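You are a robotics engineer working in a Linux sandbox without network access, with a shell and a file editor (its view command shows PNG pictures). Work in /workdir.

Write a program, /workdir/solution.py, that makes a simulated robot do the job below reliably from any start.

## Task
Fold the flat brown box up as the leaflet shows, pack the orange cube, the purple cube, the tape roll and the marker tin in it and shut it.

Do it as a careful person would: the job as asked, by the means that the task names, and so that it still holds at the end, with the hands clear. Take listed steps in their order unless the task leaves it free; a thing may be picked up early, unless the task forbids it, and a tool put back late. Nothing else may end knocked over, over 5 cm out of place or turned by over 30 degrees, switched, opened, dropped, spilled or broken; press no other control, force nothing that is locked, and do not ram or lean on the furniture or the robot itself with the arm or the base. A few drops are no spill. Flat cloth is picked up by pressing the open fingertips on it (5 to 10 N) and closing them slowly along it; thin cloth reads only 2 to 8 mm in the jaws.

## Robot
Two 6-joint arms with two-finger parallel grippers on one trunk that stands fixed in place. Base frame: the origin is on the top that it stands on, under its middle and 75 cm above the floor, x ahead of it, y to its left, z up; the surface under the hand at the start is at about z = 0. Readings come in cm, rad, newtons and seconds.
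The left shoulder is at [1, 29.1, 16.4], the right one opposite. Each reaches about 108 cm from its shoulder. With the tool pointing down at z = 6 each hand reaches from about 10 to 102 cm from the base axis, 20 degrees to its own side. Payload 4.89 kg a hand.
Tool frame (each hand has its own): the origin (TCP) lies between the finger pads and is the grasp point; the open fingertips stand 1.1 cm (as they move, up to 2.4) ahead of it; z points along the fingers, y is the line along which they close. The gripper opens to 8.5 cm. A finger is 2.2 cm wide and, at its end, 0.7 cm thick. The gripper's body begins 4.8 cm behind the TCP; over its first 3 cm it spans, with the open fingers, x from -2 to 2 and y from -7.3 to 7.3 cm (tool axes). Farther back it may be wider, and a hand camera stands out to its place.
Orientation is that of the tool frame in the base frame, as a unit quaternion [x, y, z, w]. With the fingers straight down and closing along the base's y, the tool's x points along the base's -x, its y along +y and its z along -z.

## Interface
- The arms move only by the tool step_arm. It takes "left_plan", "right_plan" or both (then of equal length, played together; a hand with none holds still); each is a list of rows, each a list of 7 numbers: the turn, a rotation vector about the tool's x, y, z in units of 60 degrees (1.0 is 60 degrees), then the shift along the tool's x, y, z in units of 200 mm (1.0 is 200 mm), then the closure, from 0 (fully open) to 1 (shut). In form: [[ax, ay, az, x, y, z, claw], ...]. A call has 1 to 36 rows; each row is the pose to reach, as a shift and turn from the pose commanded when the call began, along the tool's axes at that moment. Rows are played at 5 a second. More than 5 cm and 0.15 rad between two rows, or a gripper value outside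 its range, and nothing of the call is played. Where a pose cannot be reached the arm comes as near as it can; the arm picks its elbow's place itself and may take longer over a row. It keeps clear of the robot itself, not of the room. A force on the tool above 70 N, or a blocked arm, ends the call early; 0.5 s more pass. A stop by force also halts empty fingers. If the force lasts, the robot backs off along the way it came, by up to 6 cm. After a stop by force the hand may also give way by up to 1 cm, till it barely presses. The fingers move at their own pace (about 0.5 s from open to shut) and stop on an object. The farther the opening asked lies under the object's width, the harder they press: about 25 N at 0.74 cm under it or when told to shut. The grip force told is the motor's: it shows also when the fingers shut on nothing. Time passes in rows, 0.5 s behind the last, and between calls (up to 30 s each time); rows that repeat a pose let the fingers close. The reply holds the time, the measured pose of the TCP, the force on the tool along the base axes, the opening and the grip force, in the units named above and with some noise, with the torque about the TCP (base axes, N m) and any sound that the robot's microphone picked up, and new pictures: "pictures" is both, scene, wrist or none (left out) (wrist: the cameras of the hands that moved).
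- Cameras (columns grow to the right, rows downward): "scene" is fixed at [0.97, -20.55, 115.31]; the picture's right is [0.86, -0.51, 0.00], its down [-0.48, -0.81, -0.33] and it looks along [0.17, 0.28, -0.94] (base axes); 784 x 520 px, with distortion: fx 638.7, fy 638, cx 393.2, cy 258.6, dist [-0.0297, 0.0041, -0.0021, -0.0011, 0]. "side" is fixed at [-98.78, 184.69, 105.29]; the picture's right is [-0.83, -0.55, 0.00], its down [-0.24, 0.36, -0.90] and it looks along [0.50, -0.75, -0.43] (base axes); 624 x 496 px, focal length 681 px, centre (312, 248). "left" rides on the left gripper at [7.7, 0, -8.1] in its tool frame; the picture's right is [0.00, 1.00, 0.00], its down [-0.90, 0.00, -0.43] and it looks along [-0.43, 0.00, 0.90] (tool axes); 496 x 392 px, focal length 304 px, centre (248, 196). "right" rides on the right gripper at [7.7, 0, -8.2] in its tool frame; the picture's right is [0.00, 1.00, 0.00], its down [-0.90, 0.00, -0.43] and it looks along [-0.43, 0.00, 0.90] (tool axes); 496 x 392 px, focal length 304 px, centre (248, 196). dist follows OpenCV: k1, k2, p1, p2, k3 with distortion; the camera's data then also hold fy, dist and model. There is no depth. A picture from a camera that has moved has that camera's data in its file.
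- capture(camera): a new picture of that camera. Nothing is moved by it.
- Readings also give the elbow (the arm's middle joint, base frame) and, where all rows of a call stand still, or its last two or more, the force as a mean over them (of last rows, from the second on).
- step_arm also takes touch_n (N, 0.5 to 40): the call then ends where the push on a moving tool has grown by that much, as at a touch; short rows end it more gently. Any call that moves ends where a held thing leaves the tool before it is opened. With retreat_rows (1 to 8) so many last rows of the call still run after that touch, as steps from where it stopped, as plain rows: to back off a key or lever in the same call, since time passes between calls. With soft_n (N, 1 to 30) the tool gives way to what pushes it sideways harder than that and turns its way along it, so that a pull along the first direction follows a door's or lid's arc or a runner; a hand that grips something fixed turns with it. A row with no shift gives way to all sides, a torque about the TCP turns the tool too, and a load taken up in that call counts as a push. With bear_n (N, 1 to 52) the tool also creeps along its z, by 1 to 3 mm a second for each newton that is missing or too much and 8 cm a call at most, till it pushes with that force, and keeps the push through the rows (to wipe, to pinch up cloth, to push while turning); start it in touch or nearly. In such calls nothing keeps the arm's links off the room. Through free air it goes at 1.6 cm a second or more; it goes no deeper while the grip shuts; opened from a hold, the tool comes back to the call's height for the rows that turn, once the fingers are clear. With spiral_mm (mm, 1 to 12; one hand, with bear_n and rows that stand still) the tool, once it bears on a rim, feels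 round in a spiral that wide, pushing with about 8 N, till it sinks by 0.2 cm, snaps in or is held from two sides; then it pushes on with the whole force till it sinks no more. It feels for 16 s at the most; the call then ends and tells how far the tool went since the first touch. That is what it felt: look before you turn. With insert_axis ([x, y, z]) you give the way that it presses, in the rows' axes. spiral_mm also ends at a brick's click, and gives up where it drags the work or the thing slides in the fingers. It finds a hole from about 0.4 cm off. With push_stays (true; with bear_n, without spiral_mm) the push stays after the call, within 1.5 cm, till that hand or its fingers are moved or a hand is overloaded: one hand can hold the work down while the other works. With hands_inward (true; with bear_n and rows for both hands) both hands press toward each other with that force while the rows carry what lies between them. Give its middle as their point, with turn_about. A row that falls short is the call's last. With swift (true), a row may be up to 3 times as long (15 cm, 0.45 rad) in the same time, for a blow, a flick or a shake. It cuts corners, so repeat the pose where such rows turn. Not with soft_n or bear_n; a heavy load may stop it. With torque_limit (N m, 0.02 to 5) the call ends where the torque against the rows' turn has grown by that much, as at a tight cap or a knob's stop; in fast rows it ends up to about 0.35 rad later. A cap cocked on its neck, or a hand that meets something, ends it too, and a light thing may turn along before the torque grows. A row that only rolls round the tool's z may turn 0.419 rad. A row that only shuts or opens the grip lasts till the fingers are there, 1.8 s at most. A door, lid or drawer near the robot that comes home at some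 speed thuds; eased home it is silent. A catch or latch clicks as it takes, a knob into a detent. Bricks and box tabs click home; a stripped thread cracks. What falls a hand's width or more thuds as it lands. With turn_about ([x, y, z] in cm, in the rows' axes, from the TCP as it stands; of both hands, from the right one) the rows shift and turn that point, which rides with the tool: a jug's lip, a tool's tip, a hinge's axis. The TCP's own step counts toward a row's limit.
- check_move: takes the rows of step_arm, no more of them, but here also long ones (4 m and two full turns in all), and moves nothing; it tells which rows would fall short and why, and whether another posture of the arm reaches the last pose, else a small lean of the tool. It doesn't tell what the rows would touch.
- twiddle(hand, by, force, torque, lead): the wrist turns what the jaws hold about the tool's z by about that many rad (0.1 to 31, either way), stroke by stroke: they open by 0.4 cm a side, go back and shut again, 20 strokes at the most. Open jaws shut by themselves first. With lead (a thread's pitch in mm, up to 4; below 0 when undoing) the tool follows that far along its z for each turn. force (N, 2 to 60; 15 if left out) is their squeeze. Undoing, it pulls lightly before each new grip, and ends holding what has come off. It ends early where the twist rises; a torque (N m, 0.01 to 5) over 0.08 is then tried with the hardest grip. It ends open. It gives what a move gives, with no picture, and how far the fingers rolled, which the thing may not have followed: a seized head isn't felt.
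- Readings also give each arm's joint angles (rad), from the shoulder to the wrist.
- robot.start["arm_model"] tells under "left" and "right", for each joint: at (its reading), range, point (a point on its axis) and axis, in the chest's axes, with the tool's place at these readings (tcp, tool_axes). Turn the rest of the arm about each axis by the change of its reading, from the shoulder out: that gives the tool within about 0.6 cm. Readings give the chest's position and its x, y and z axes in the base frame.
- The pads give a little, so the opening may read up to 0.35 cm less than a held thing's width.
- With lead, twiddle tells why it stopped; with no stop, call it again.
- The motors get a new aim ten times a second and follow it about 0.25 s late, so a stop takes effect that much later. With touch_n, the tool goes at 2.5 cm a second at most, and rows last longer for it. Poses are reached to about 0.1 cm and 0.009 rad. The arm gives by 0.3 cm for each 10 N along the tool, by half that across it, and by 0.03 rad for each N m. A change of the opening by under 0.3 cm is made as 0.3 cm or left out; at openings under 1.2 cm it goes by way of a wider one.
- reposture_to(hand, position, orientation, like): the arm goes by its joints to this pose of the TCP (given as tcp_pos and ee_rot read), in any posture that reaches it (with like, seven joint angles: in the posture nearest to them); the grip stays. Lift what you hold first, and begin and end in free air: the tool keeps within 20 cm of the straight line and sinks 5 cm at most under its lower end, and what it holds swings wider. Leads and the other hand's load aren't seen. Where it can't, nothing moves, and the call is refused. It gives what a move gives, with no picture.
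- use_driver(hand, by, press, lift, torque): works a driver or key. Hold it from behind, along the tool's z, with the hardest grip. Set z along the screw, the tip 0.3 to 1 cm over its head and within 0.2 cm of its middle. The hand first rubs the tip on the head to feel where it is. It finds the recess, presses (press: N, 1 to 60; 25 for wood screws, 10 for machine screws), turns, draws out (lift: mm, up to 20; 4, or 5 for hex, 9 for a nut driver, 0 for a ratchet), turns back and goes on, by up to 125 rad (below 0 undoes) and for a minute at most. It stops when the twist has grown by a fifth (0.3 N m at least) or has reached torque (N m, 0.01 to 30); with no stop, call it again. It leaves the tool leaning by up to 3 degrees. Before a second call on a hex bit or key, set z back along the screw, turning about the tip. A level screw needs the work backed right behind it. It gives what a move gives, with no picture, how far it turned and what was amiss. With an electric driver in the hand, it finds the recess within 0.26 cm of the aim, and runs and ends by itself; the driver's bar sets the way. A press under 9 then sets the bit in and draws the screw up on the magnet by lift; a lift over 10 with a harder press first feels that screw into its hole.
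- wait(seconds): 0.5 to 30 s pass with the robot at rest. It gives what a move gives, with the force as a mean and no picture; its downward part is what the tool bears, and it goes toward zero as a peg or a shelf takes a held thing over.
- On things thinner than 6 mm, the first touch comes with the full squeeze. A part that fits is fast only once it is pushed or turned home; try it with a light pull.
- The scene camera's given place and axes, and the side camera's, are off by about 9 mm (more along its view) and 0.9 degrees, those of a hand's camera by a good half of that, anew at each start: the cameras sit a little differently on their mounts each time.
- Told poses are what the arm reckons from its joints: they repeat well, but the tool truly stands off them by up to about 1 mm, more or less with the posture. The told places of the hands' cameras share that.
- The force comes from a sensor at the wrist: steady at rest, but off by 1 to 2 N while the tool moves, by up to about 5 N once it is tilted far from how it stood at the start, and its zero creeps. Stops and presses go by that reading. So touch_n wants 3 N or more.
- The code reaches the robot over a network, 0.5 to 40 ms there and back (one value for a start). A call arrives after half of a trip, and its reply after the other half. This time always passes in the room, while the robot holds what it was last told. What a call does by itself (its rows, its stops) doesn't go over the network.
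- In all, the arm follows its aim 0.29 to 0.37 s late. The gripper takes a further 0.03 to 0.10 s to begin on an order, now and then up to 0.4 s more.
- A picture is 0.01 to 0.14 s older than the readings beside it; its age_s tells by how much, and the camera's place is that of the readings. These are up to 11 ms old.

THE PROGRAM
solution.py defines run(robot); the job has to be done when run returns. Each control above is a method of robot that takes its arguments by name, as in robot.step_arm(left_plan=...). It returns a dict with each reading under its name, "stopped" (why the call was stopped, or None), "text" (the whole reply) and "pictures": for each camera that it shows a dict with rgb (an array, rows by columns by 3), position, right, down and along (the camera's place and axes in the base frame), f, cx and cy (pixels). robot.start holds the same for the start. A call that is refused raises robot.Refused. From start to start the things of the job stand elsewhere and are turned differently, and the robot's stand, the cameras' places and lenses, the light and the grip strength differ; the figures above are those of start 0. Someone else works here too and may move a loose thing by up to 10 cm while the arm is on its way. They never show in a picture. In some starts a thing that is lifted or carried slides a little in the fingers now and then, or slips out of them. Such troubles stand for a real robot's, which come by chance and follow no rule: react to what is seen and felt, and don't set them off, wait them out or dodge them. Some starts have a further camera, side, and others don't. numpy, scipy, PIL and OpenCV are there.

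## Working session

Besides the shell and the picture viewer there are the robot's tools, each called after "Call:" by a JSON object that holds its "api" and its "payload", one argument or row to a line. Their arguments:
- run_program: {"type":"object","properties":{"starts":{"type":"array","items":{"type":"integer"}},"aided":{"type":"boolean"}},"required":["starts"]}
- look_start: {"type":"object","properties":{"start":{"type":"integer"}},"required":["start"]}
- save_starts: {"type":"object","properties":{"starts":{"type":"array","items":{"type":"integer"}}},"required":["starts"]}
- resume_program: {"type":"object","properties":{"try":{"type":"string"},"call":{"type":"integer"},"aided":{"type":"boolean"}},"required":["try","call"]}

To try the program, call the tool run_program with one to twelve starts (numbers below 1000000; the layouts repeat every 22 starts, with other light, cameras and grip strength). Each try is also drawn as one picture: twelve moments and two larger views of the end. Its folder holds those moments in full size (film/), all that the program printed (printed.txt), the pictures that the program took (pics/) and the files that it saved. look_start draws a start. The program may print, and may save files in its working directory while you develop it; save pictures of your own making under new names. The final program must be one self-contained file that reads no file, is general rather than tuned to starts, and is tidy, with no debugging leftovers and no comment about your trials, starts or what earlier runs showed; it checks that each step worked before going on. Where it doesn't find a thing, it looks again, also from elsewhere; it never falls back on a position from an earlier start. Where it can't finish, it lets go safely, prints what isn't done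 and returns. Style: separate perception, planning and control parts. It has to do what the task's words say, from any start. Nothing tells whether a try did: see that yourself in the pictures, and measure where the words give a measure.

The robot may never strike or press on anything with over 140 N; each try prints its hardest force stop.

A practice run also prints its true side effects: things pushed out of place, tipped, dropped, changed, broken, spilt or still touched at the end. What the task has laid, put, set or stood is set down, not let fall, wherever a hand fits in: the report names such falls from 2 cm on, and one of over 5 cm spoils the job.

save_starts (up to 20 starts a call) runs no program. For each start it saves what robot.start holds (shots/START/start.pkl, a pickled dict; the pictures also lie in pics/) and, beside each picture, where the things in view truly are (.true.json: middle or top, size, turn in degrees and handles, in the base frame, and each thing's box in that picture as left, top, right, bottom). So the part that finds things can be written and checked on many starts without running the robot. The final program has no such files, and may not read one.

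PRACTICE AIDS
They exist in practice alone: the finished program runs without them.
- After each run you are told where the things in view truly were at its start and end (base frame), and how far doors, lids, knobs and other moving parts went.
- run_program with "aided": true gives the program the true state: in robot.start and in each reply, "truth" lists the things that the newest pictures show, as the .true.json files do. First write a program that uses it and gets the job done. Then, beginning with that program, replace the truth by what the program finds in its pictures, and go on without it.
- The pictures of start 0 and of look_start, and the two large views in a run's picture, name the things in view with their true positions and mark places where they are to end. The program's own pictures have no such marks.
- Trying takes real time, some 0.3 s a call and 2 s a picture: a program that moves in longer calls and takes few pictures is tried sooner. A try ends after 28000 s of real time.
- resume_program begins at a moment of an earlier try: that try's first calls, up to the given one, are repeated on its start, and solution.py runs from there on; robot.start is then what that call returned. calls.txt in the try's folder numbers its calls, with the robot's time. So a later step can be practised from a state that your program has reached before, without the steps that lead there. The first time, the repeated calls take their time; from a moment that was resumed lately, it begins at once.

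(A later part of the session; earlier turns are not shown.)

```bash
cd /workdir; ls; wc -l src/* dev/*; cat dev/mk.sh; cat src/00_head.py src/10_geometry.py
```

```text
__pycache__
dev
pics
runs
shots
solution.py
src
start0
view
   17 src/00_head.py
  304 src/10_geometry.py
  116 src/30_motion.py
  197 src/40_strokes.py
  121 src/50_control.py
  138 src/60_folder.py
   14 dev/f2.py
   23 dev/feas.py
   20 dev/guard.py
   42 dev/kin.py
   44 dev/layouts.py
   95 dev/lib0.py
   12 dev/m.py
    2 dev/mk.sh
   21 dev/mont.py
   26 dev/ortho.py
   16 dev/t1.py
   26 dev/t10.py
    7 dev/t11.py
   29 dev/t2.py
   23 dev/t3.py
   23 dev/t4.py
   31 dev/t5.py
   18 dev/t6.py
   12 dev/t7.py
   11 dev/t8.py
   26 dev/t9.py
   19 dev/x1.py
    8 dev/x10.py
    6 dev/x11.py
   32 dev/x12.py
   22 dev/x13.py
   17 dev/x2.py
   32 dev/x3.py
    8 dev/x4.py
   18 dev/x5.py
   17 dev/x6.py
   33 dev/x7.py
   29 dev/x8.py
   10 dev/x9.py
   74 dev/x_lib.py
   34 dev/y_lib.py
 1773 total
#!/bin/bash
cd /workdir; cat src/00_head.py src/10_geometry.py src/30_motion.py src/40_strokes.py src/50_control.py src/60_folder.py dev/y_lib.py dev/$1.py > solution.py; python3 -m py_compile solution.py
"""Fold the flat box as its leaflet shows, pack the four goods in it and shut it.

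Parts: geometry, models, perception, planning, control, and the job's steps.
Lengths are in cm, forces in N, joint angles in rad and all other angles in degrees.
"""
import re
from collections import namedtuple
from dataclasses import dataclass, field, replace
from functools import lru_cache
from itertools import product

import cv2
import numpy as np
from scipy import ndimage, optimize
from scipy.spatial.transform import Rotation


# ======================================================================================
# Geometry
# ======================================================================================
X, Y, Z = np.eye(3)
HANDS = ("left", "right")


class Failed(Exception):
    """A step of the job did not work."""


def other(hand):
    return HANDS[hand == "left"]


def unit(v):
    v = np.asarray(v, float)
    return v / np.linalg.norm(v, axis=-1, keepdims=True)


def wrap(deg, period=360.0):
    return (deg + period / 2) % period - period / 2


def heading(deg):
    return np.array([np.cos(np.radians(deg)), np.sin(np.radians(deg)), 0.0])


def turn(axis, deg):
    """Rotation matrix about a unit axis."""
    k = np.array([[0, -axis[2], axis[1]], [axis[2], 0, -axis[0]], [-axis[1], axis[0], 0]], float)
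    a = np.radians(deg)
    return np.eye(3) + np.sin(a) * k + (1 - np.cos(a)) * k @ k


def pose(p=(0, 0, 0), R=np.eye(3)):
    T = np.eye(4)
    T[:3, :3], T[:3, 3] = R, p
    return T


def planar(x, y, yaw):
    return pose((x, y, 0), turn(Z, yaw))


def yaw_of(T):
    return np.degrees(np.arctan2(T[1, 0], T[0, 0]))


def hinge(point, axis, deg):
    R = turn(axis, deg)
    return pose(point - R @ point, R)


def apply(T, points):
    return np.asarray(points, float) @ T[:3, :3].T + T[:3, 3]


def apply_all(Ts, points):
    """The points under each of several transforms."""
    return points @ np.swapaxes(Ts[..., :3, :3], -1, -2) + Ts[..., None, :3, 3]


def shifted(T, by):
    T = np.array(T)
    T[..., :3, 3] += by
    return T


def blend(A, B, share):
    """The pose that lies this share of the way from A to B."""
    spin = Rotation.from_matrix(A[:3, :3].T @ B[:3, :3]).as_rotvec()
    return pose(A[:3, 3] + share * (B - A)[:3, 3], A[:3, :3] @ Rotation.from_rotvec(share * spin).as_matrix())


def gap(A, B):
    """Distance (cm) and angle (rad) between two poses."""
    cos = (np.trace(A[:3, :3].T @ B[:3, :3]) - 1) / 2
    return np.linalg.norm((A - B)[:3, 3]), np.arccos(np.clip(cos, -1, 1))


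def upright(facing, lean=0.0, toward=0.0):
    """Fingers down, the hand camera on the side `facing`, the wrist leaning to the side `toward`."""
    return turn(heading(toward + 90), lean) @ turn(Z, facing) @ np.diag([1.0, -1.0, -1.0])


# ======================================================================================
# Models: the arms
# ======================================================================================
MIRROR = {"left": -1.0, "right": 1.0}
SHOULDER = {"left": np.array([6.0, 42.0, 16.4]), "right": np.array([6.0, -42.0, 16.4])}
UPPER_ARM, FOREARM, WRIST_LINK, TOOL_LENGTH = 42.5, 39.2, 10.0, 24.2
SHOULDER_OUT, ELBOW_IN, WRIST_OUT = 13.8, 13.1, 12.7
JOINT_LOW = np.array([-2.9, -1.6, 0.3, -1.1, 0.35, -3.03])
JOINT_HIGH = np.array([2.9, 1.9, 2.76, 4.7, 2.8, 3.03])
FULL_OPENING = 8.5


def opening(claw):
    return FULL_OPENING * (1 - claw)


def claw_for(width):
    return float(np.clip(1 - width / FULL_OPENING, 0, 1))


def tip_ahead(claw):
    """How far the fingertips stand ahead of the TCP."""
    return np.interp(claw, [0, 0.25, 0.5, 0.75, 1], [1.1, 1.7, 2.12, 2.33, 2.36])


def at_tip(point, R, claw=1.0, finger=0):
    """The TCP pose that puts the end of one finger (+1, -1), or the middle of both (0), at a point."""
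    offset = [0, finger * (opening(claw) / 2 + 0.35), tip_ahead(claw)]
    return pose(np.asarray(point, float) - R @ offset, R)


def joints_for(hand, poses):
    """Joint angles for TCP poses (elbow up, wrist not flipped); NaN where there are none."""
    s, side_step = MIRROR[hand], SHOULDER_OUT - ELBOW_IN + WRIST_OUT
    x, t = poses[..., :3, 0], poses[..., :3, 2]
    r = poses[..., :3, 3] - TOOL_LENGTH * t - SHOULDER[hand]
    dot = lambda a, b: (a * b).sum(-1)
    with np.errstate(invalid="ignore"):
        phi = np.arctan2(r[..., 1], r[..., 0]) - s * np.arcsin(side_step / np.hypot(r[..., 0], r[..., 1]))
        phi = (phi + np.pi) % (2 * np.pi) - np.pi
        u = np.stack([np.cos(phi), np.sin(phi), 0 * phi], -1)
        psi = np.arctan2(-dot(t, u), -t[..., 2])
        d = u * np.cos(psi)[..., None] - Z * np.sin(psi)[..., None]
        out, up = dot(r, u) - WRIST_LINK * np.cos(psi), r[..., 2] + WRIST_LINK * np.sin(psi)
        elbow = np.arccos((out ** 2 + up ** 2 - UPPER_ARM ** 2 - FOREARM ** 2) / (2 * UPPER_ARM * FOREARM))
        lift = np.arctan2(out, up) - np.arctan2(FOREARM * np.sin(elbow), UPPER_ARM + FOREARM * np.cos(elbow))
        bend = np.arccos(s * (t[..., 1] * u[..., 0] - t[..., 0] * u[..., 1]))
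        roll = s * np.arctan2(dot(np.cross(-d, x), t), dot(-d, x))
    return np.stack([s * phi, lift, elbow, lift + elbow - psi, bend, roll], -1)


def arm_frame(hand, q):
    """The vectors that the arm's links run along: shoulder point, up, the joints' common axis, upper
    arm, forearm, wrist link, and the tool's x, y and z."""
    s = MIRROR[hand]
    sin, cos = (lambda a: np.sin(a)[..., None]), (lambda a: np.cos(a)[..., None])
    phi, fore, psi = s * q[..., 0], q[..., 1] + q[..., 2], q[..., 1] + q[..., 2] - q[..., 3]
    u, a = X * cos(phi) + Y * sin(phi), s * (Y * cos(phi) - X * sin(phi))
    d = u * cos(psi) - Z * sin(psi)
    t = a * cos(q[..., 4]) - (u * sin(psi) + Z * cos(psi)) * sin(q[..., 4])
    x = -d * cos(q[..., 5]) - s * np.cross(t, d) * sin(q[..., 5])
    return np.stack([SHOULDER[hand] + 0 * u, Z + 0 * u, a, u * sin(q[..., 1]) + Z * cos(q[..., 1]),
                     u * sin(fore) + Z * cos(fore), d, x, np.cross(t, x), t], -2)


TCP_MIX = np.array([1, 0, SHOULDER_OUT - ELBOW_IN + WRIST_OUT, UPPER_ARM, FOREARM, WRIST_LINK, 0, 0, TOOL_LENGTH])


def tcp_for(hand, q):
    frame = arm_frame(hand, q)
    T = np.zeros(q.shape[:-1] + (4, 4))
    T[..., :3, :3], T[..., :3, 3], T[..., 3, 3] = np.swapaxes(frame[..., 6:, :], -1, -2), TCP_MIX @ frame, 1
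    return T


@lru_cache(None)
def ball_model(claw):
    """The arm as balls: their middles as mixes of arm_frame's vectors, their radii and their parts."""
    inner, wrist = SHOULDER_OUT - ELBOW_IN, TCP_MIX[2]
    balls = [("base", 7.0, 1, z, 0, 0, 0, 0, 0, 0, 0) for z in (-11, -5, 1)]
    balls += [("shoulder", 6.0, 1, 0, a, 0, 0, 0, 0, 0, 0) for a in (7, 11.5, 15.8)]
    balls += [("upper", 5.0, 1, 0, SHOULDER_OUT, h, 0, 0, 0, 0, 0) for h in np.linspace(6, 38, 8)]
    balls += [("elbow", 5.7, 1, 0, a, UPPER_ARM, 0, 0, 0, 0, 0) for a in (2.5, 8.5, 14.5)]
    balls += [("fore", 4.0, 1, 0, inner, UPPER_ARM, h, 0, 0, 0, 0) for h in np.linspace(5, 35, 8)]
    balls += [("wrist", 4.1, 1, 0, inner + a, UPPER_ARM, FOREARM, 0, 0, 0, 0) for a in (-2, 2, 6, 10)]
    balls += [("wrist", 4.1, 1, 0, wrist, UPPER_ARM, FOREARM, d, 0, 0, 0) for d in (-1, 3, 7, 11)]
    balls += [("wrist", 4.1, 1, 0, wrist, UPPER_ARM, FOREARM, WRIST_LINK, 0, 0, t) for t in (-2, 4)]
    half, tip, knuckle = opening(claw) / 2, tip_ahead(claw), 6.0 - claw
    hand = [("hand", 3.9, 0, 0, z) for z in (-16.5, -13.3, -10.3)]
    hand += [("hand", 1.9, 8.2, 0, -9.2), ("hand", 1.0, 5.5, 0, -10.5), ("hand", 1.9, -3.7, 0, -9.2),
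             ("hand", 2.0, 0, 0, -6.6)]
    for s in (1, -1):
        hand += [("hand", 1.8, 0, s * knuckle, -6.6), ("hand", 2.0, 0, s * 2.8, -6.6),
                 ("hand", 1.6, 0, s * (half + 1.8 + knuckle) / 2, (tip - 11.8) / 2),
                 ("link", 1.6, 0, s * (half + 1.6), tip - 5.2),
                 ("pad", 1.1, 0, s * (half + 0.5), tip - 2.9), ("pad", 1.0, 0, s * (half + 0.4), tip - 1.0)]
    balls += [(part, r, *TCP_MIX[:6], x, y, TOOL_LENGTH + z) for part, r, x, y, z in hand]
    return np.array([b[2:] for b in balls], float), np.array([b[1] for b in balls]), np.array([b[0] for b in balls])


RADII, PARTS = ball_model(0.0)[1:]
HEAVY = np.isin(PARTS, ("base", "shoulder", "upper"))
GRIPPER = np.isin(PARTS, ("hand", "link", "pad"))
GUARD = RADII + 2.0 * HEAVY + 0.5 * (PARTS == "upper")  # the robot keeps this far from its own heavy links


def balls_of(hand, q, claw):
    return ball_model(round(float(claw), 2))[0] @ arm_frame(hand, q)


def ball_gaps(A, ra, B, rb):
    """The least gap between two sets of balls; leading axes broadcast."""
    square = (A * A).sum(-1)[..., :, None] + (B * B).sum(-1)[..., None, :] - 2 * A @ np.swapaxes(B, -1, -2)
    return (np.sqrt(np.maximum(square, 0)) - ra[:, None] - rb).min((-1, -2))


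POST = [((-0.5, 0, 0), (-0.5, 0, 1), 5.0), ((-9, 0, 9), (2.5, 0, 9), 3.0), ((0, 0, 10), (-24, 0, 100), 2.6)]
BASES = [((6, y, -9), (6, y, 16), 7.5) for y in (-42, 42)]


def rod_distance(points, rods):
    """Distance to the nearest of some round rods (two ends and a radius each)."""
    distances = []
    for a, b, radius in rods:
        offset, axis = points - np.array(a), np.subtract(b, a)
        offset = offset - np.clip(offset @ axis / (axis @ axis), 0, 1)[..., None] * axis
        distances.append(np.sqrt(np.einsum("...i,...i", offset, offset)) - radius)
    return np.min(distances, axis=0)


# ======================================================================================
# Models: the box, in its own frame (x to its right, y toward the lid, z up from the table)
# ======================================================================================
CARD = 0.3


def mirrored(half):
    return list(half) + [(-x, y) for x, y in reversed(half)]


def box_panels():
    """Each panel's parent, a point on its crease, the crease's axis and its outline when flat."""
    panels = {
        "floor": (None, (0, 0), X, mirrored([(9.4, -9.9), (9.4, 9.9)])),
        "front": ("floor", (0, -9.9), -X, mirrored([(9.4, -14.9), (9.4, -9.9)])),
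        "rim": ("front", (0, -14.9), -X, mirrored([(9.05, -15.55), (9.05, -14.9)])),
        "inner": ("rim", (0, -15.55), -X, mirrored([(8.8, -20.35), (9.05, -15.55)])),
        "back": ("floor", (0, 9.9), X, mirrored([(9.25, 9.9), (9.25, 15.0)])),
        "lid": ("back", (0, 15.0), X, mirrored([(9.0, 15.0), (9.0, 33.5)])),
        "flap": ("lid", (0, 33.5), X, mirrored([(8.4, 33.5), (7.35, 37.6)])),
    }
    for s, name in ((1, "right"), (-1, "left")):
        flip = lambda points, sy=1: [(s * x, sy * y) for x, y in points]
        ear = [(9.65, 9.55), (14.25, 9.55), (14.25, 13.6), (13.3, 15.4), (9.65, 15.4)]
        wing = [(9.0, 15.3), (10.4, 15.9), (12.1, 17.7), (13.2, 20.0), (13.2, 31.2), (9.0, 32.8)]
        panels[name + " side"] = ("floor", (9.4 * s, 0), -s * Y, flip([(9.4, -9.7), (14.4, -9.7), (14.4, 9.7), (9.4, 9.7)]))
        panels[name + " front ear"] = (name + " side", (0, -9.55), -X, flip(ear, -1))
        panels[name + " back ear"] = (name + " side", (0, 9.55), X, flip(ear))
        panels[name + " wing"] = ("lid", (9.0 * s, 0), -s * Y, flip(wing))
    return {name: Panel(parent, np.array([*point, CARD / 2]), axis, np.array(outline))
            for name, (parent, point, axis, outline) in panels.items()}


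Panel = namedtuple("Panel", "parent point axis outline")
PANELS = box_panels()


def panel_frame(name, angles):
    """The transform from the flat blank to where this panel is with the creases at these angles."""
    panel = PANELS[name]
    if panel.parent is None:
        return np.eye(4)
    return panel_frame(panel.parent, angles) @ hinge(panel.point, panel.axis, angles.get(name, 0.0))


def raised_blocks(angles):
    """The panels that are off the table, as blocks: (pose of the middle, half sizes)."""
    blocks = {}
    for name, panel in PANELS.items():
        low, high, frame = panel.outline.min(0), panel.outline.max(0), panel_frame(name, angles)
        if not np.allclose(frame, np.eye(4), atol=0.1):
            blocks[name] = frame @ pose([*(low + high) / 2, CARD / 2]), np.array([*(high - low) / 2, CARD / 2])
    return blocks


def edge_points(outline, spacing, z):
    """Points along a closed outline."""
    corners = np.column_stack([outline, np.full(len(outline), z)])
    return np.concatenate([np.linspace(a, b, int(np.linalg.norm(b - a) / spacing) + 1, endpoint=False)
                           for a, b in zip(corners, np.roll(corners, -1, 0))])


def box_points(angles):
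    return np.concatenate([apply(panel_frame(name, angles), edge_points(panel.outline, 4.0, CARD / 2))
                           for name, panel in PANELS.items()])


def block_distance(points, block):
    T, half = block
    over = np.abs((points - T[:3, 3]) @ T[:3, :3]) - half
    outside = np.maximum(over, 0)
    return np.sqrt(np.einsum("...i,...i", outside, outside)) + np.minimum(over.max(-1), 0)


# The leaflet's stand, in its own frame: x from the middle of its foot away from the reader.
LEAFLET_WIDTH, LEAFLET_DEPTH, LEAFLET_HEIGHT = 42.0, 19.3, 26.5
LEAFLET_UP, LEAFLET_FACE = turn(Y, 30) @ Z, turn(Y, 30) @ -X
TRAY_SIZE, TRAY_FLOOR, TRAY_RIM = np.array([21.0, 24.0]), 0.4, 1.3


def leaflet_distance(points, leaflet):
    local = (points - leaflet[:3, 3]) @ leaflet[:3, :3]
    section = np.maximum.reduce([local @ LEAFLET_FACE, -local[..., 0], local[..., 0] - LEAFLET_DEPTH,
                                 local[..., 2] - LEAFLET_HEIGHT])
    beside = np.abs(local[..., 1]) - LEAFLET_WIDTH / 2
    return np.hypot(np.maximum(section, 0), np.maximum(beside, 0)) + np.minimum(np.maximum(section, beside), 0)
```

```bash
cd /workdir; cat src/30_motion.py src/40_strokes.py
```

```text
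# ======================================================================================
# Planning: free space
# ======================================================================================
@dataclass
class Scene:
    """What is known of the things on the table."""
    box: np.ndarray = None
    angles: dict = field(default_factory=dict)
    leaflet: np.ndarray = None
    tray: np.ndarray = None
    clutter: tuple = ()

    def furniture_distance(self, points):
        """Distance to the leaflet and to the tray with its goods."""
        distance = np.full(points.shape[:-1], 99.0)
        if self.leaflet is not None:
            distance = leaflet_distance(points, self.leaflet)
        if self.tray is not None:
            for half in ([*TRAY_SIZE / 2, TRAY_RIM], [*TRAY_SIZE / 2 - 2.0, 4.0]):
                distance = np.minimum(distance, block_distance(points, (self.tray, np.array(half))))
        for block in self.clutter:
            distance = np.minimum(distance, block_distance(points, block))
        return distance

    def box_distance(self, points, skip=()):
        """Distance to the raised panels of the box."""
        distance = np.full(points.shape[:-1], 99.0)
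        if self.box is not None:
            for name, (T, half) in raised_blocks(self.angles).items():
                if name not in skip:
                    distance = np.minimum(distance, block_distance(points, (self.box @ T, half)))
        return distance

    def box_room(self, places, shapes):
        """The room around the box at each place, in all these shapes. Flat card slides under the robot."""
        points = np.unique(np.concatenate([box_points(angles) for angles in shapes]).round(1), axis=0)
        raised = apply_all(places, points[points[:, 2] > 2 * CARD])
        return np.minimum.reduce([self.furniture_distance(apply_all(places, points)).min(-1),
                                  rod_distance(raised, POST + BASES).min(-1, initial=99.0),
                                  places[..., 0, 3] - 6.0])


def own_clearance(hand, q, balls):
    """How far an arm is from its joints' ends (1 cm for 0.015 rad), from itself and from the post."""
    far, fore = GRIPPER | (PARTS == "wrist"), PARTS == "fore"
    room = np.minimum.reduce([
        np.minimum(q - JOINT_LOW, JOINT_HIGH - q).min(-1) / 0.015,
        ball_gaps(balls[..., far, :], RADII[far], balls[..., HEAVY, :], GUARD[HEAVY] + 0.8),
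        ball_gaps(balls[..., GRIPPER, :], RADII[GRIPPER], balls[..., fore, :], RADII[fore] + 0.5),
        (rod_distance(balls[..., 6:, :], POST) - RADII[6:]).min(-1) - 0.5])
    return np.nan_to_num(room, nan=-99.0)


def clearance(scene, hand, q, claw, neighbour=None, touching=None):
    """The least room around an arm at joint angles q. `neighbour` holds the other arm's balls.
    With `touching` (the panels being worked on) the fingers may meet the table and the box."""
    balls = balls_of(hand, q, claw)
    moving, radii, parts = balls[..., 3:, :], RADII[3:], PARTS[3:]
    solid = np.minimum(scene.box_distance(moving, touching or ()), moving[..., 2] - CARD) - radii
    if touching is not None:
        solid = solid[..., ~np.isin(parts, ("pad", "link"))]
    room = np.minimum.reduce([own_clearance(hand, q, balls), solid.min(-1),
                              (scene.furniture_distance(moving) - radii).min(-1)])
    if neighbour is not None:
        room = np.minimum(room, ball_gaps(balls, GUARD, neighbour, GUARD))
    return np.nan_to_num(room, nan=-99.0)


def joint_line(a, b, step=0.04):
    return np.linspace(a, b, int(np.abs(b - a).max() / step) + 2)


def find_route(room_at, start, goal, tries=400):
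    """Joint-space corners of a free way from start to goal (two trees that grow toward each other).
    The way keeps 2.5 cm of room, less only near ends that have less. Returns None if there is none."""
    rng = np.random.default_rng(0)
    ends = np.array([start, goal])
    end_room = np.minimum(room_at(ends) - 0.25, 2.5)

    def free_part(a, b):
        line = joint_line(a, b)
        from_ends = np.linalg.norm(line[:, None] - ends, axis=-1)
        needed = np.minimum((end_room + 2.5 * from_ends).min(1), 2.5)
        blocked = np.flatnonzero(room_at(line) < needed)
        return (line, True) if len(blocked) == 0 else (line[:blocked[0]], False)

    if free_part(start, goal)[1]:
        return [start, goal]
    trees = [[[start]], [[goal]]]
    for k in range(tries):
        target = blend_joints(start, goal, rng.uniform()) + rng.normal(0, 0.25 + 0.5 * k / tries, 6) * [1, 1, 1, 1, 0.6, 2]
        joined = []
        for tree in trees:
            branch = min(tree, key=lambda way: np.linalg.norm(way[-1] - target))
            line, whole = free_part(branch[-1], target)
            if len(line) > 2:
                tree.append(branch + [line[-1] if whole else line[-2]])
                target = tree[-1][-1]
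            joined.append(tree[-1] if len(line) > 2 and (whole or not joined) else None)
        if all(way is not None for way in joined):
            way = joined[0] + joined[1][-2::-1]
            way = way if way[0] is start else way[::-1]
            for _ in range(30):
                dense = np.concatenate([joint_line(a, b, 0.15)[:-1] for a, b in zip(way, way[1:])] + [[goal]])
                i, j = np.sort(rng.integers(len(dense), size=2))
                if j > i + 1 and free_part(dense[i], dense[j])[1]:
                    way = [*dense[:i + 1], *dense[j:]]
            return way
        trees.reverse()
    return None


def blend_joints(a, b, share):
    return a + share * (b - a)


# ======================================================================================
# Planning: strokes, in the box's frame
# ======================================================================================
@dataclass
class Way:
    """One way to do a stroke: the hand's orientation, its key poses, and where the other hand may pin."""
    turn: np.ndarray
    offset: float
    poses: np.ndarray
    pins: tuple
    cost: float


@dataclass
class Stroke:
    """One hand's work on the box. `shapes` are the crease angles that the box goes through."""
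    kind: str
    panel: str
    ways: list
    claw: float
    touching: tuple
    shapes: list


def orientations(facings, leans, towards):
    """Orientations with their costs."""
    tilts = [(0, 0)] + list(product(leans, towards))
    return [(upright(facing, lean, toward), lean / 20) for lean, toward in tilts for facing in facings]


PIN_TURNS = orientations(range(0, 360, 45), (12, 24), range(0, 360, 45))
SIGN = {"right": 1.0, "left": -1.0}
Flap = namedtuple("Flap", "crease outward length offsets pin_back")
FLAPS = {"inner": Flap(-15.2 * Y, -Y, 5.15, (0,), (18.5, 22.0)),
         "front": Flap(-9.9 * Y, -Y, 5.85, (0,), (13.2, 16.7)),
         "flap": Flap(33.7 * Y, Y, 4.0, (0, -4, 4), (13.0, 16.0))}
for side, s in SIGN.items():
    FLAPS[side + " side"] = Flap(9.4 * s * X, s * X, 5.0, (0, -5, 5), (16.0,))
    FLAPS[side + " wing"] = Flap(8.85 * s * X + 25.0 * Y, s * X, 4.05, (0, -3.5, 3.5), (15.5,))
FINGER = 0.63  # from the tool's axis to the outer face of the shut fingers


def flap_point(flap, offset, out, z):
    """The place `out` beyond a flap's crease and `offset` along it."""
    return flap.crease + np.cross(Z, flap.outward) * offset + flap.outward * out + Z * z


def pressing_point(flap, offset, deg):
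    """Where the shut fingertips hold a flap folded by this angle."""
    reach, (cos, sin, _) = flap.length - 1.0, heading(deg)
    return flap_point(flap, offset, reach * cos + CARD / 2 * sin + FINGER, reach * sin + CARD / 2 * (1 - cos))


def flap_stroke(name, angles, peak):
    """Lifts a flat flap by its edge and folds it over."""
    flap = FLAPS[name]
    along = np.degrees(np.arctan2(*flap.outward[1::-1])) + np.array([90, -90])
    ways = []
    for offset, (R, cost) in product(flap.offsets, orientations(along, (10,), along)):
        tips = [flap_point(flap, offset, flap.length + 1.4, z) for z in (8, 0)]
        tips += [pressing_point(flap, offset, deg) for deg in (90, peak)]
        pins = tuple(tuple(flap_point(flap, offset, -back, CARD)) for back in flap.pin_back)
        ways.append(Way(R, offset, np.array([at_tip(p, R) for p in tips]), pins, 2 * cost + abs(offset) / 20))
    return Stroke("flap", name, ways, 1.0, (name,), [{**angles, name: deg} for deg in (0, 60, 100, peak)])


def ear_signs(name):
    return SIGN[name.split()[0]], 1.0 if "back" in name else -1.0


def ear_path(name, angles, R, peak, count):
    """The fingertips' way round an ear's crease, from outside the side wall until the ear is at `peak`."""
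    (sx, sy), radius = ear_signs(name), 4.6
    crease_x = 9.4 + 3.0 * heading(angles[PANELS[name].parent])[0]
    normal = heading(peak) * [sx, sy, 0]
    half = 1.1 * abs(normal @ R[:, 0]) + FINGER * abs(normal @ R[:, 1]) + CARD / 2
    sweep = np.radians(np.linspace(-35, peak - np.degrees(np.arcsin(half / radius)), count))
    return np.column_stack([sx * (crease_x - radius * np.sin(sweep)), sy * (9.55 + radius * np.cos(sweep)),
                            np.full(count, 2.0)])


def ear_stroke(name, angles, peak):
    sx, sy = ear_signs(name)
    pins = tuple((x, y, CARD) for x, y in [(-5 * sx, 0), (0, -5 * sy), (5 * sx, -5 * sy), (-5 * sx, -5 * sy)])
    ways = []
    for R, cost in orientations(range(0, 360, 45), (8,), (90 * sy, 90 - 90 * sx)):
        tips = ear_path(name, angles, R, peak, 4)
        ways.append(Way(R, 0, np.array([at_tip(p, R) for p in [tips[0] + 7 * Z, *tips]]), pins, 3 * cost))
    return Stroke("ear", name, ways, 1.0, (name, PANELS[name].parent), [{**angles, name: deg} for deg in (0, 45, 90)])


def front_stroke(angles):
    """Lifts the inner wall, pulls the front wall up by it and rolls it over the ears."""
    lift = flap_stroke("inner", angles, 110)
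    for way in lift.ways:
        way.poses = np.concatenate([way.poses, [at_tip((0, y, z), way.turn) for y, z in ((-10, 13), (-6, 6), (-9, 1.5))]])
    shapes = lift.shapes + [{**angles, "front": deg} for deg in (45, 90)]
    return Stroke("front", "front", lift.ways, 0.4, ("front", "rim", "inner"), shapes)


def lid_point(back, lid, reach):
    """Where the shut fingertips touch the lid's outside, `reach` from its crease."""
    return apply(panel_frame("lid", {"back": back, "lid": lid}), [0, 15.0 + reach, 0]) + FINGER * Y


def back_stroke(angles):
    """Lifts the lid by its end and stands the back wall up."""
    ways = []
    for R, cost in orientations((0, 180), (10,), (0, 180)):
        tips = [(0, 35.1, 8), (0, 35.1, 0), lid_point(45, 0, 18.5), lid_point(90, 10, 15)]
        ways.append(Way(R, 0, np.array([at_tip(p, R) for p in tips]), ((0, -3, CARD), (0, -6, CARD)), 2 * cost))
    return Stroke("back", "back", ways, 1.0, ("lid", "flap"), [{**angles, "back": deg} for deg in (0, 30, 60, 90)])


def shut_stroke(angles):
    ways = []
    for R, cost in orientations(range(0, 360, 45), (15,), (0, 90, 180)):
        tips = [lid_point(55, 0, 19) + 5 * Y, lid_point(90, 10, 15), lid_point(90, 50, 14), lid_point(90, 90, 14)]
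        ways.append(Way(R, 0, np.array([at_tip(p, R) for p in tips]), ((0, -9.6, 5.3),), cost))
    shapes = [angles] + [{**angles, "back": 90, "lid": deg} for deg in (0, 45, 90)]
    return Stroke("shut", "lid", ways, 1.0, tuple(PANELS), shapes)


# ======================================================================================
# Planning: which hand does what, and where the box has to lie for it
# ======================================================================================
Plan = namedtuple("Plan", "room hand way pin")
AMPLE = 3.0  # more room than this is no gain


def arm_room(scene, hand, poses, claw):
    """The room around an arm, the box aside, through each row of poses; also its joint angles and balls."""
    q = joints_for(hand, poses)
    balls = balls_of(hand, q, claw)
    room = np.minimum(own_clearance(hand, q, balls), (scene.furniture_distance(balls[..., 3:, :]) - RADII[3:]).min(-1))
    jumps = np.abs(np.diff(q, axis=-2)).max((-1, -2), initial=0.0) > 2.5
    return np.where(jumps, -99.0, np.nan_to_num(room, nan=-99.0).min(-1)), q, balls


def box_clearance(scene, shapes, balls, touching):
    """The room between an arm and the box in these shapes; the fingers may meet the panels named."""
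    fingers = np.isin(PARTS, ("pad", "link"))
    room = []
    for angles in shapes:
        shaped = replace(scene, angles=angles)
        room += [(shaped.box_distance(balls[..., ~GRIPPER, :]) - RADII[~GRIPPER]).min(-1),
                 (shaped.box_distance(balls[..., PARTS == "hand", :], touching) - RADII[PARTS == "hand"]).min(-1) + 1]
        if not touching:
            room.append((shaped.box_distance(balls[..., fingers, :]) - RADII[fingers]).min(-1) + 1.5)
    return np.nan_to_num(np.min(room, axis=0), nan=-99.0)


def way_rooms(scene, stroke, hand):
    room, _, balls = arm_room(scene, hand, scene.box @ np.array([way.poses for way in stroke.ways]), stroke.claw)
    heavy = np.min([replace(scene, angles=angles).box_distance(balls[..., HEAVY, :]) for angles in stroke.shapes], axis=0)
    return np.minimum(room, np.nan_to_num((heavy - RADII[HEAVY]).min((-1, -2)), nan=-99.0)), balls


def pin_options(scene, stroke, hand, pins):
    """The poses in which a hand can pin the box down: poses, their room, their costs and the arm's balls."""
    poses = np.array([[at_tip(np.add(p, dz * Z), R) for dz in (0, 7)] for p in pins for R, _ in PIN_TURNS])
    room, _, balls = arm_room(scene, hand, scene.box @ poses, 1.0)
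    costs = np.array([cost for _, cost in PIN_TURNS] * len(pins))
    good = np.flatnonzero(room > 0)
    shapes = stroke.shapes[:2] if stroke.kind == "shut" else stroke.shapes
    room = np.minimum(room[good], box_clearance(scene, shapes, balls[good, 0], ("front", "rim", "inner") * (stroke.kind == "shut")))
    return poses[good, 0], room, costs[good], balls[good, 0]


def plan_stroke(scene, stroke):
    """The best choice of hand, way and pin for a stroke, with the box where it lies."""
    best, best_score = Plan(-99.0, None, None, None), -99.0
    for hand in HANDS:
        rooms, balls = way_rooms(scene, stroke, hand)
        scores = np.minimum(rooms, AMPLE) - [way.cost for way in stroke.ways]
        pinning = {}
        for i in np.argsort(-scores)[:12]:
            way = stroke.ways[i]
            if rooms[i] <= 0 or scores[i] <= best_score:
                continue
            if way.pins not in pinning:
                pinning[way.pins] = pin_options(scene, stroke, other(hand), way.pins)
            poses, pin_rooms, costs, pin_balls = pinning[way.pins]
            if len(poses):
                apart = np.min([ball_gaps(pin_balls, GUARD, key, GUARD) for key in balls[i]], axis=0)
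                room = np.minimum(np.minimum(apart, pin_rooms), rooms[i])
                score = np.minimum(room, AMPLE) - way.cost - 0.5 * costs + 0.01 * (np.minimum(apart, 8) - 8)
                if score.max() > best_score:
                    j = np.argmax(score)
                    best, best_score = Plan(room[j], hand, way, poses[j]), score[j]
    return best


def place_grid(scene):
    yaw = yaw_of(scene.box)
    return np.array([planar(x, y, yaw + spin) for x in np.arange(8.0, 38, 1.5) for y in np.arange(-24.0, 32, 2.5)
                     for spin in range(-50, 51, 10) if abs(wrap(yaw + spin)) < 50])
```

```bash
cd /workdir; cat src/50_control.py src/60_folder.py
```

```text
# ======================================================================================
# Control
# ======================================================================================
class Arms:
    """Moves the hands by poses in the base frame and keeps track of what they were told."""
    MAX_ROWS = 36

    def __init__(self, robot):
        self.robot, self.reply = robot, robot.start
        self.aim = {hand: self.pose(hand) for hand in HANDS}
        self.claw = {hand: round(claw_for(self.width(hand)), 1) for hand in HANDS}
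        self.pressing = {hand: 0.0 for hand in HANDS}
        self.carrying = {hand: False for hand in HANDS}

    def pose(self, hand):
        return pose(self.reply[hand + "_tcp_pos"], Rotation.from_quat(self.reply[hand + "_ee_rot"]).as_matrix())

    def joints(self, hand):
        return np.delete(self.reply[hand + "_joint angles"], 2)

    def force(self, hand):
        return np.array(self.reply[hand + "_contact_force"])

    def width(self, hand):
        return self.reply[hand + "_grip_width"]

    def tip(self, hand):
        return apply(self.pose(hand), [0, 0, tip_ahead(self.claw[hand])])

    def balls(self, hand):
        return balls_of(hand, self.joints(hand), self.claw[hand])

    def heard(self, word):
        return word in self.reply["text"]

    def play(self, hand, rows, **options):
        """Plays rows of (pose, claw). Returns whether a touch that was asked for ended them."""
        hitches = 0
        while rows:
            turned = [gap(self.aim[hand], T)[1] > 2.8 for T, _ in rows[:self.MAX_ROWS]] + [True]
            part, back = rows[:turned.index(True)], np.linalg.inv(self.aim[hand])
            plan = [[*Rotation.from_matrix((back @ T)[:3, :3]).as_rotvec() / (np.pi / 3), *(back @ T)[:3, 3] / 20, claw]
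                    for T, claw in part]
            self.reply = self.robot.step_arm(**{hand + "_plan": np.array(plan).tolist()}, **options)
            stopped = self.reply["stopped"] or "out of reach" * ("out of reach" in self.reply["text"])
            row = re.search(r"row (\d+)", stopped)
            done = min(int(row[1]), len(part)) if row else len(part)
            self.aim[hand], self.claw[hand] = part[done - 1]
            self.pressing[hand], rows = options.get("bear_n", 0.0), rows[done:]
            if not stopped:
                continue
            self.aim[hand], hitches = self.pose(hand), hitches + 1
            if "as much as was asked" in stopped or ("touch_n" in options and "passed its limit" in stopped):
                return True
            if "left the tool" not in stopped or self.carrying[hand] or hitches > 8:
                raise Failed(f"the {hand} hand's move ended early ({stopped})")
            rows = self.bridge(self.aim[hand], self.claw[hand], *part[done - 1], 2.0) + rows
        return False

    @staticmethod
    def bridge(start, start_claw, goal, claw, step):
        """The rows of a straight line, at most `step` cm each."""
        distance, angle = gap(start, goal)
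        count = int(max(distance / step, angle / min(0.13, 0.06 * step + 0.02))) + 1
        return [(blend(start, goal, k / count), float(start_claw + (claw - start_claw) * k / count))
                for k in range(1, count + 1)]

    def follow(self, hand, poses, claw=None, step=4.0, settle=0, **options):
        """Goes through poses in straight lines and stands for `settle` rows."""
        rows = [(self.aim[hand], self.claw[hand])]
        for target in zip(poses, np.broadcast_to(self.claw[hand] if claw is None else claw, len(poses))):
            rows += self.bridge(*rows[-1], *target, step)
        return self.play(hand, rows[1:] + rows[-1:] * settle, **options)

    def shift(self, hand, by, **options):
        return self.follow(hand, [shifted(self.aim[hand], by)], **options)

    def feel(self, hand, by, force=4.0, step=0.12):
        """Moves slowly until the hand touches something; returns whether it did."""
        return self.shift(hand, by, step=step, touch_n=force)

    def grip(self, hand, claw):
        self.play(hand, [(self.aim[hand], claw)] * 3)

    def wait(self, seconds):
        self.reply = self.robot.wait(seconds=seconds)

    def press(self, hand, force):
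        """Bears on what is under the fingertips and keeps doing so while the other hand works."""
        self.play(hand, [(self.aim[hand], self.claw[hand])] * 10, bear_n=force, push_stays=True)
        self.aim[hand] = self.pose(hand)

    def withdraw(self, hand, by):
        """Moves off from a contact, then takes the measured pose as the aim."""
        sunk = 0.035 * self.pressing[hand] * self.aim[hand][:3, 2]
        self.aim[hand] = shifted(self.aim[hand], sunk)
        self.shift(hand, np.asarray(by) - sunk, step=2.0)
        self.aim[hand] = self.pose(hand)

    def travel(self, scene, hand, goal, claw):
        """Takes a hand through free space to a pose, or to joint angles. Returns False if no way is free."""
        start, neighbour = self.joints(hand), self.balls(other(hand))
        end = goal if goal.ndim == 1 else joints_for(hand, goal)
        claws = {self.claw[hand], claw}
        room_at = lambda q: np.min([clearance(scene, hand, q, c, neighbour) for c in claws], axis=0)
        way = find_route(room_at, start, end) if room_at(end) > 0 else None
        if way is None:
            return False
        dense = tcp_for(hand, np.concatenate([joint_line(a, b, 0.008) for a, b in zip(way, way[1:])]))
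        self.aim[hand] = last = self.pose(hand)
        rows = []
        for k, T in enumerate(dense):
            distance, angle = gap(last, T)
            if distance > 3.0 or angle > 0.11 or k == len(dense) - 1:
                rows.append((T, claw))
                last = T
        self.play(hand, rows + rows[-1:])
        self.aim[hand] = self.pose(hand)
        return True


# ======================================================================================
# Control: the work on the box
# ======================================================================================
PARKING = np.array([[pan, lift, elbow, lift + elbow, np.pi / 2, 0.0] for pan in np.arange(-1.8, 1.1, 0.2)
                    for lift, elbow in ((-0.3, 1.75), (-0.5, 1.7), (0.1, 1.3))])


class Bench:
    """The two hands at the box. Points and orientations are given in the box's frame."""

    def __init__(self, arms, scene, eyes):
        self.arms, self.scene, self.eyes = arms, scene, eyes

    def tip(self, hand):
        return apply(np.linalg.inv(self.scene.box), self.arms.tip(hand))

    def direction(self, v):
        return self.scene.box[:3, :3] @ v

    def trace(self, hand, points, R, claw=1.0, finger=0, step=0.8, settle=0, **options):
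        """Takes the fingertips through points."""
        claws = np.broadcast_to(claw, len(points))
        poses = [self.scene.box @ at_tip(p, R, c, finger) for p, c in zip(points, claws)]
        return self.arms.follow(hand, poses, claws, step, settle, **options)

    def step_aside(self, hand, busy):
        """Parks a hand clear of `busy`, the balls of the other arm's coming poses."""
        self.release(hand)
        claw, busy = self.arms.claw[hand], np.reshape(busy, (-1, len(RADII), 3))
        room = np.min([clearance(self.scene, hand, PARKING, claw, balls) for balls in [*busy, self.arms.balls(other(hand))]], 0)
        effort = np.abs(PARKING - self.arms.joints(hand))[:, :3].sum(1)
        for i in np.argsort(effort - 2 * np.minimum(room, 4))[:6]:
            if room[i] > 0 and self.arms.travel(self.scene, hand, PARKING[i], claw):
                return
        raise Failed(f"the {hand} arm has no free way to step aside")

    def bring(self, hand, goal, claw, later=()):
        """Takes a hand to a pose in the base frame. The other arm makes room for it, and for `later` poses."""
        self.release(hand)
        busy = balls_of(hand, joints_for(hand, np.array([goal, *later])), claw)
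        crowded = ball_gaps(busy, GUARD, self.arms.balls(other(hand)), GUARD).min() < 1.0
        if not crowded and self.arms.travel(self.scene, hand, goal, claw):
            return
        self.step_aside(other(hand), busy)
        if not self.arms.travel(self.scene, hand, goal, claw):
            self.step_aside(other(hand), balls_of(hand, joint_line(self.arms.joints(hand), joints_for(hand, goal), 0.3), claw))
            if not self.arms.travel(self.scene, hand, goal, claw):
                raise Failed(f"the {hand} hand has no free way to its work")

    def release(self, hand):
        if self.arms.pressing[hand]:
            self.arms.withdraw(hand, 7 * Z)

    def pin(self, hand, target, force=40.0):
        """Presses the box down with the shut fingers."""
        target = self.scene.box @ target
        self.bring(hand, shifted(target, 7 * Z), 1.0, [target])
        self.arms.follow(hand, [shifted(target, 0.7 * Z)], step=2.0)
        if not self.arms.feel(hand, -1.5 * Z):
            raise Failed("there is nothing to press on")
        self.arms.press(hand, force)

    def take_up(self, stroke):
        """Pins the box with one hand and brings the other to the start of the stroke."""
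        plan = plan_stroke(self.scene, stroke)
        if plan.room <= 0:
            raise Failed(f"there is no room to work on the {stroke.panel}")
        print('plan', stroke.panel, plan.hand, round(plan.room, 1), 'off', plan.way.offset, 'cost', round(plan.way.cost, 2), 'pin', plan.pin[:3, 3].round(1))
        self.release(plan.hand)
        self.pin(other(plan.hand), plan.pin)
        if not self.arms.travel(self.scene, plan.hand, self.scene.box @ plan.way.poses[0], 1.0):
            raise Failed(f"the {plan.hand} hand has no free way to the {stroke.panel}")
        self.eyes.check(self.scene, 'before')
        return plan.hand, plan.way

    def find_edge(self, hand, R, edge, outward):
        """Feels for the table beside a flat edge, then bears on the edge. Returns the fingertips' aim."""
        arms, inward = self.arms, self.direction(-outward)
        self.trace(hand, [edge + 1.5 * outward + 0.5 * Z], R, step=2.0, settle=1)
        if not arms.feel(hand, -1.0 * Z) or self.tip(hand)[2] > 0.22:
            raise Failed("the card's edge is not where it was seen")
        beyond = lambda: (self.tip(hand) - edge) @ outward
        arms.feel(hand, 1.6 * inward, 6.0)
        while beyond() > -0.3 and self.tip(hand)[2] < 0.24:
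            arms.shift(hand, 0.12 * inward, settle=2)
            print('  ', self.tip(hand).round(2), arms.force(hand))
            if -arms.force(hand) @ inward - 0.6 * max(arms.force(hand)[2], 0) > 7.0:
                return apply(np.linalg.inv(self.scene.box) @ arms.aim[hand], [0, 0, tip_ahead(1.0)])
        raise Failed("the card's edge is not where it was seen")

    def lift_flap(self, hand, way, name):
        """Bears on a flap's edge, so that friction takes it along, and swings it up past upright."""
        flap = FLAPS[name]
        edge = self.find_edge(hand, way.turn, flap_point(flap, way.offset, flap.length, 0), flap.outward)
        print('edge', edge.round(2), self.tip(hand).round(2))
        radius = flap.length - 0.45
        arc = [edge + radius * (flap.outward * (cos - 1) + Z * sin) for cos, sin, _ in map(heading, range(0, 101, 5))]
        self.trace(hand, arc, way.turn)
        self.eyes.check(self.scene, 'lifted', hand)

    def fold_flap(self, hand, way, name, peak, hold):
        """Folds a raised flap on to `peak` and holds it there, since card sets while it is held."""
        flap = FLAPS[name]
        point = lambda deg: pressing_point(flap, way.offset, deg)
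        self.trace(hand, [point(deg) for deg in np.linspace(100, peak, 7)], way.turn)
        self.arms.wait(hold)
        self.eyes.check(self.scene, 'peak', hand)
        clear = flap_point(flap, way.offset, 4.0 if name == "inner" else 3.0, flap.length - 1.0)
        self.trace(hand, [point(deg) for deg in (peak - 20, 100)] + [clear, clear + 5 * Z], way.turn, step=1.5)

    def fold_ear(self, hand, way, name, peak, hold):
        path = ear_path(name, self.scene.angles, way.turn, peak, 16)
        self.trace(hand, path[:1], way.turn, step=2.0)
        self.trace(hand, path[1:], way.turn)
        self.arms.wait(hold)
        self.eyes.check(self.scene, 'peak', hand)
        self.trace(hand, [*path[-2:7:-1], path[8] + 7 * Z], way.turn, step=1.5)

    def pull_up_front(self, hand, R):
        """Takes the raised inner wall between the fingers and pulls the front wall up by it."""
        self.trace(hand, [(0, -16.2, 9), (0, -16.2, 2.3)], R, 0.25, step=2.0)
        self.trace(hand, [(0, -15.55, 2.3)], R, 1.0, step=0.15, settle=2)
        arc = [(0, -9.9 - 5.65 * cos, 2.3 + 5.65 * sin) for cos, sin, _ in map(heading, np.linspace(0, 91, 14))]
        self.trace(hand, arc, R)
        self.arms.wait(2.0)
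        self.eyes.check(self.scene, 'front up', hand)
        self.trace(hand, [(0, -11.0, 7.8), (0, -12.5, 8), (0, -12.5, 13)], R, [1.0, 0.1, 0.1], step=1.0)

    def slide(self, hand, grip, places):
        """Takes a standing wall between the fingers and slides the box through places."""
        start = self.scene.box @ grip
        self.bring(hand, shifted(start, 6 * Z), 0.45, [place @ grip for place in places])
        self.arms.follow(hand, [start], step=2.0)
        self.arms.grip(hand, 1.0)
        self.arms.follow(hand, [place @ grip for place in places], step=1.5, settle=1)
        self.scene.box = places[-1]
        self.arms.grip(hand, 0.55)
        self.arms.withdraw(hand, 6 * Z)
```

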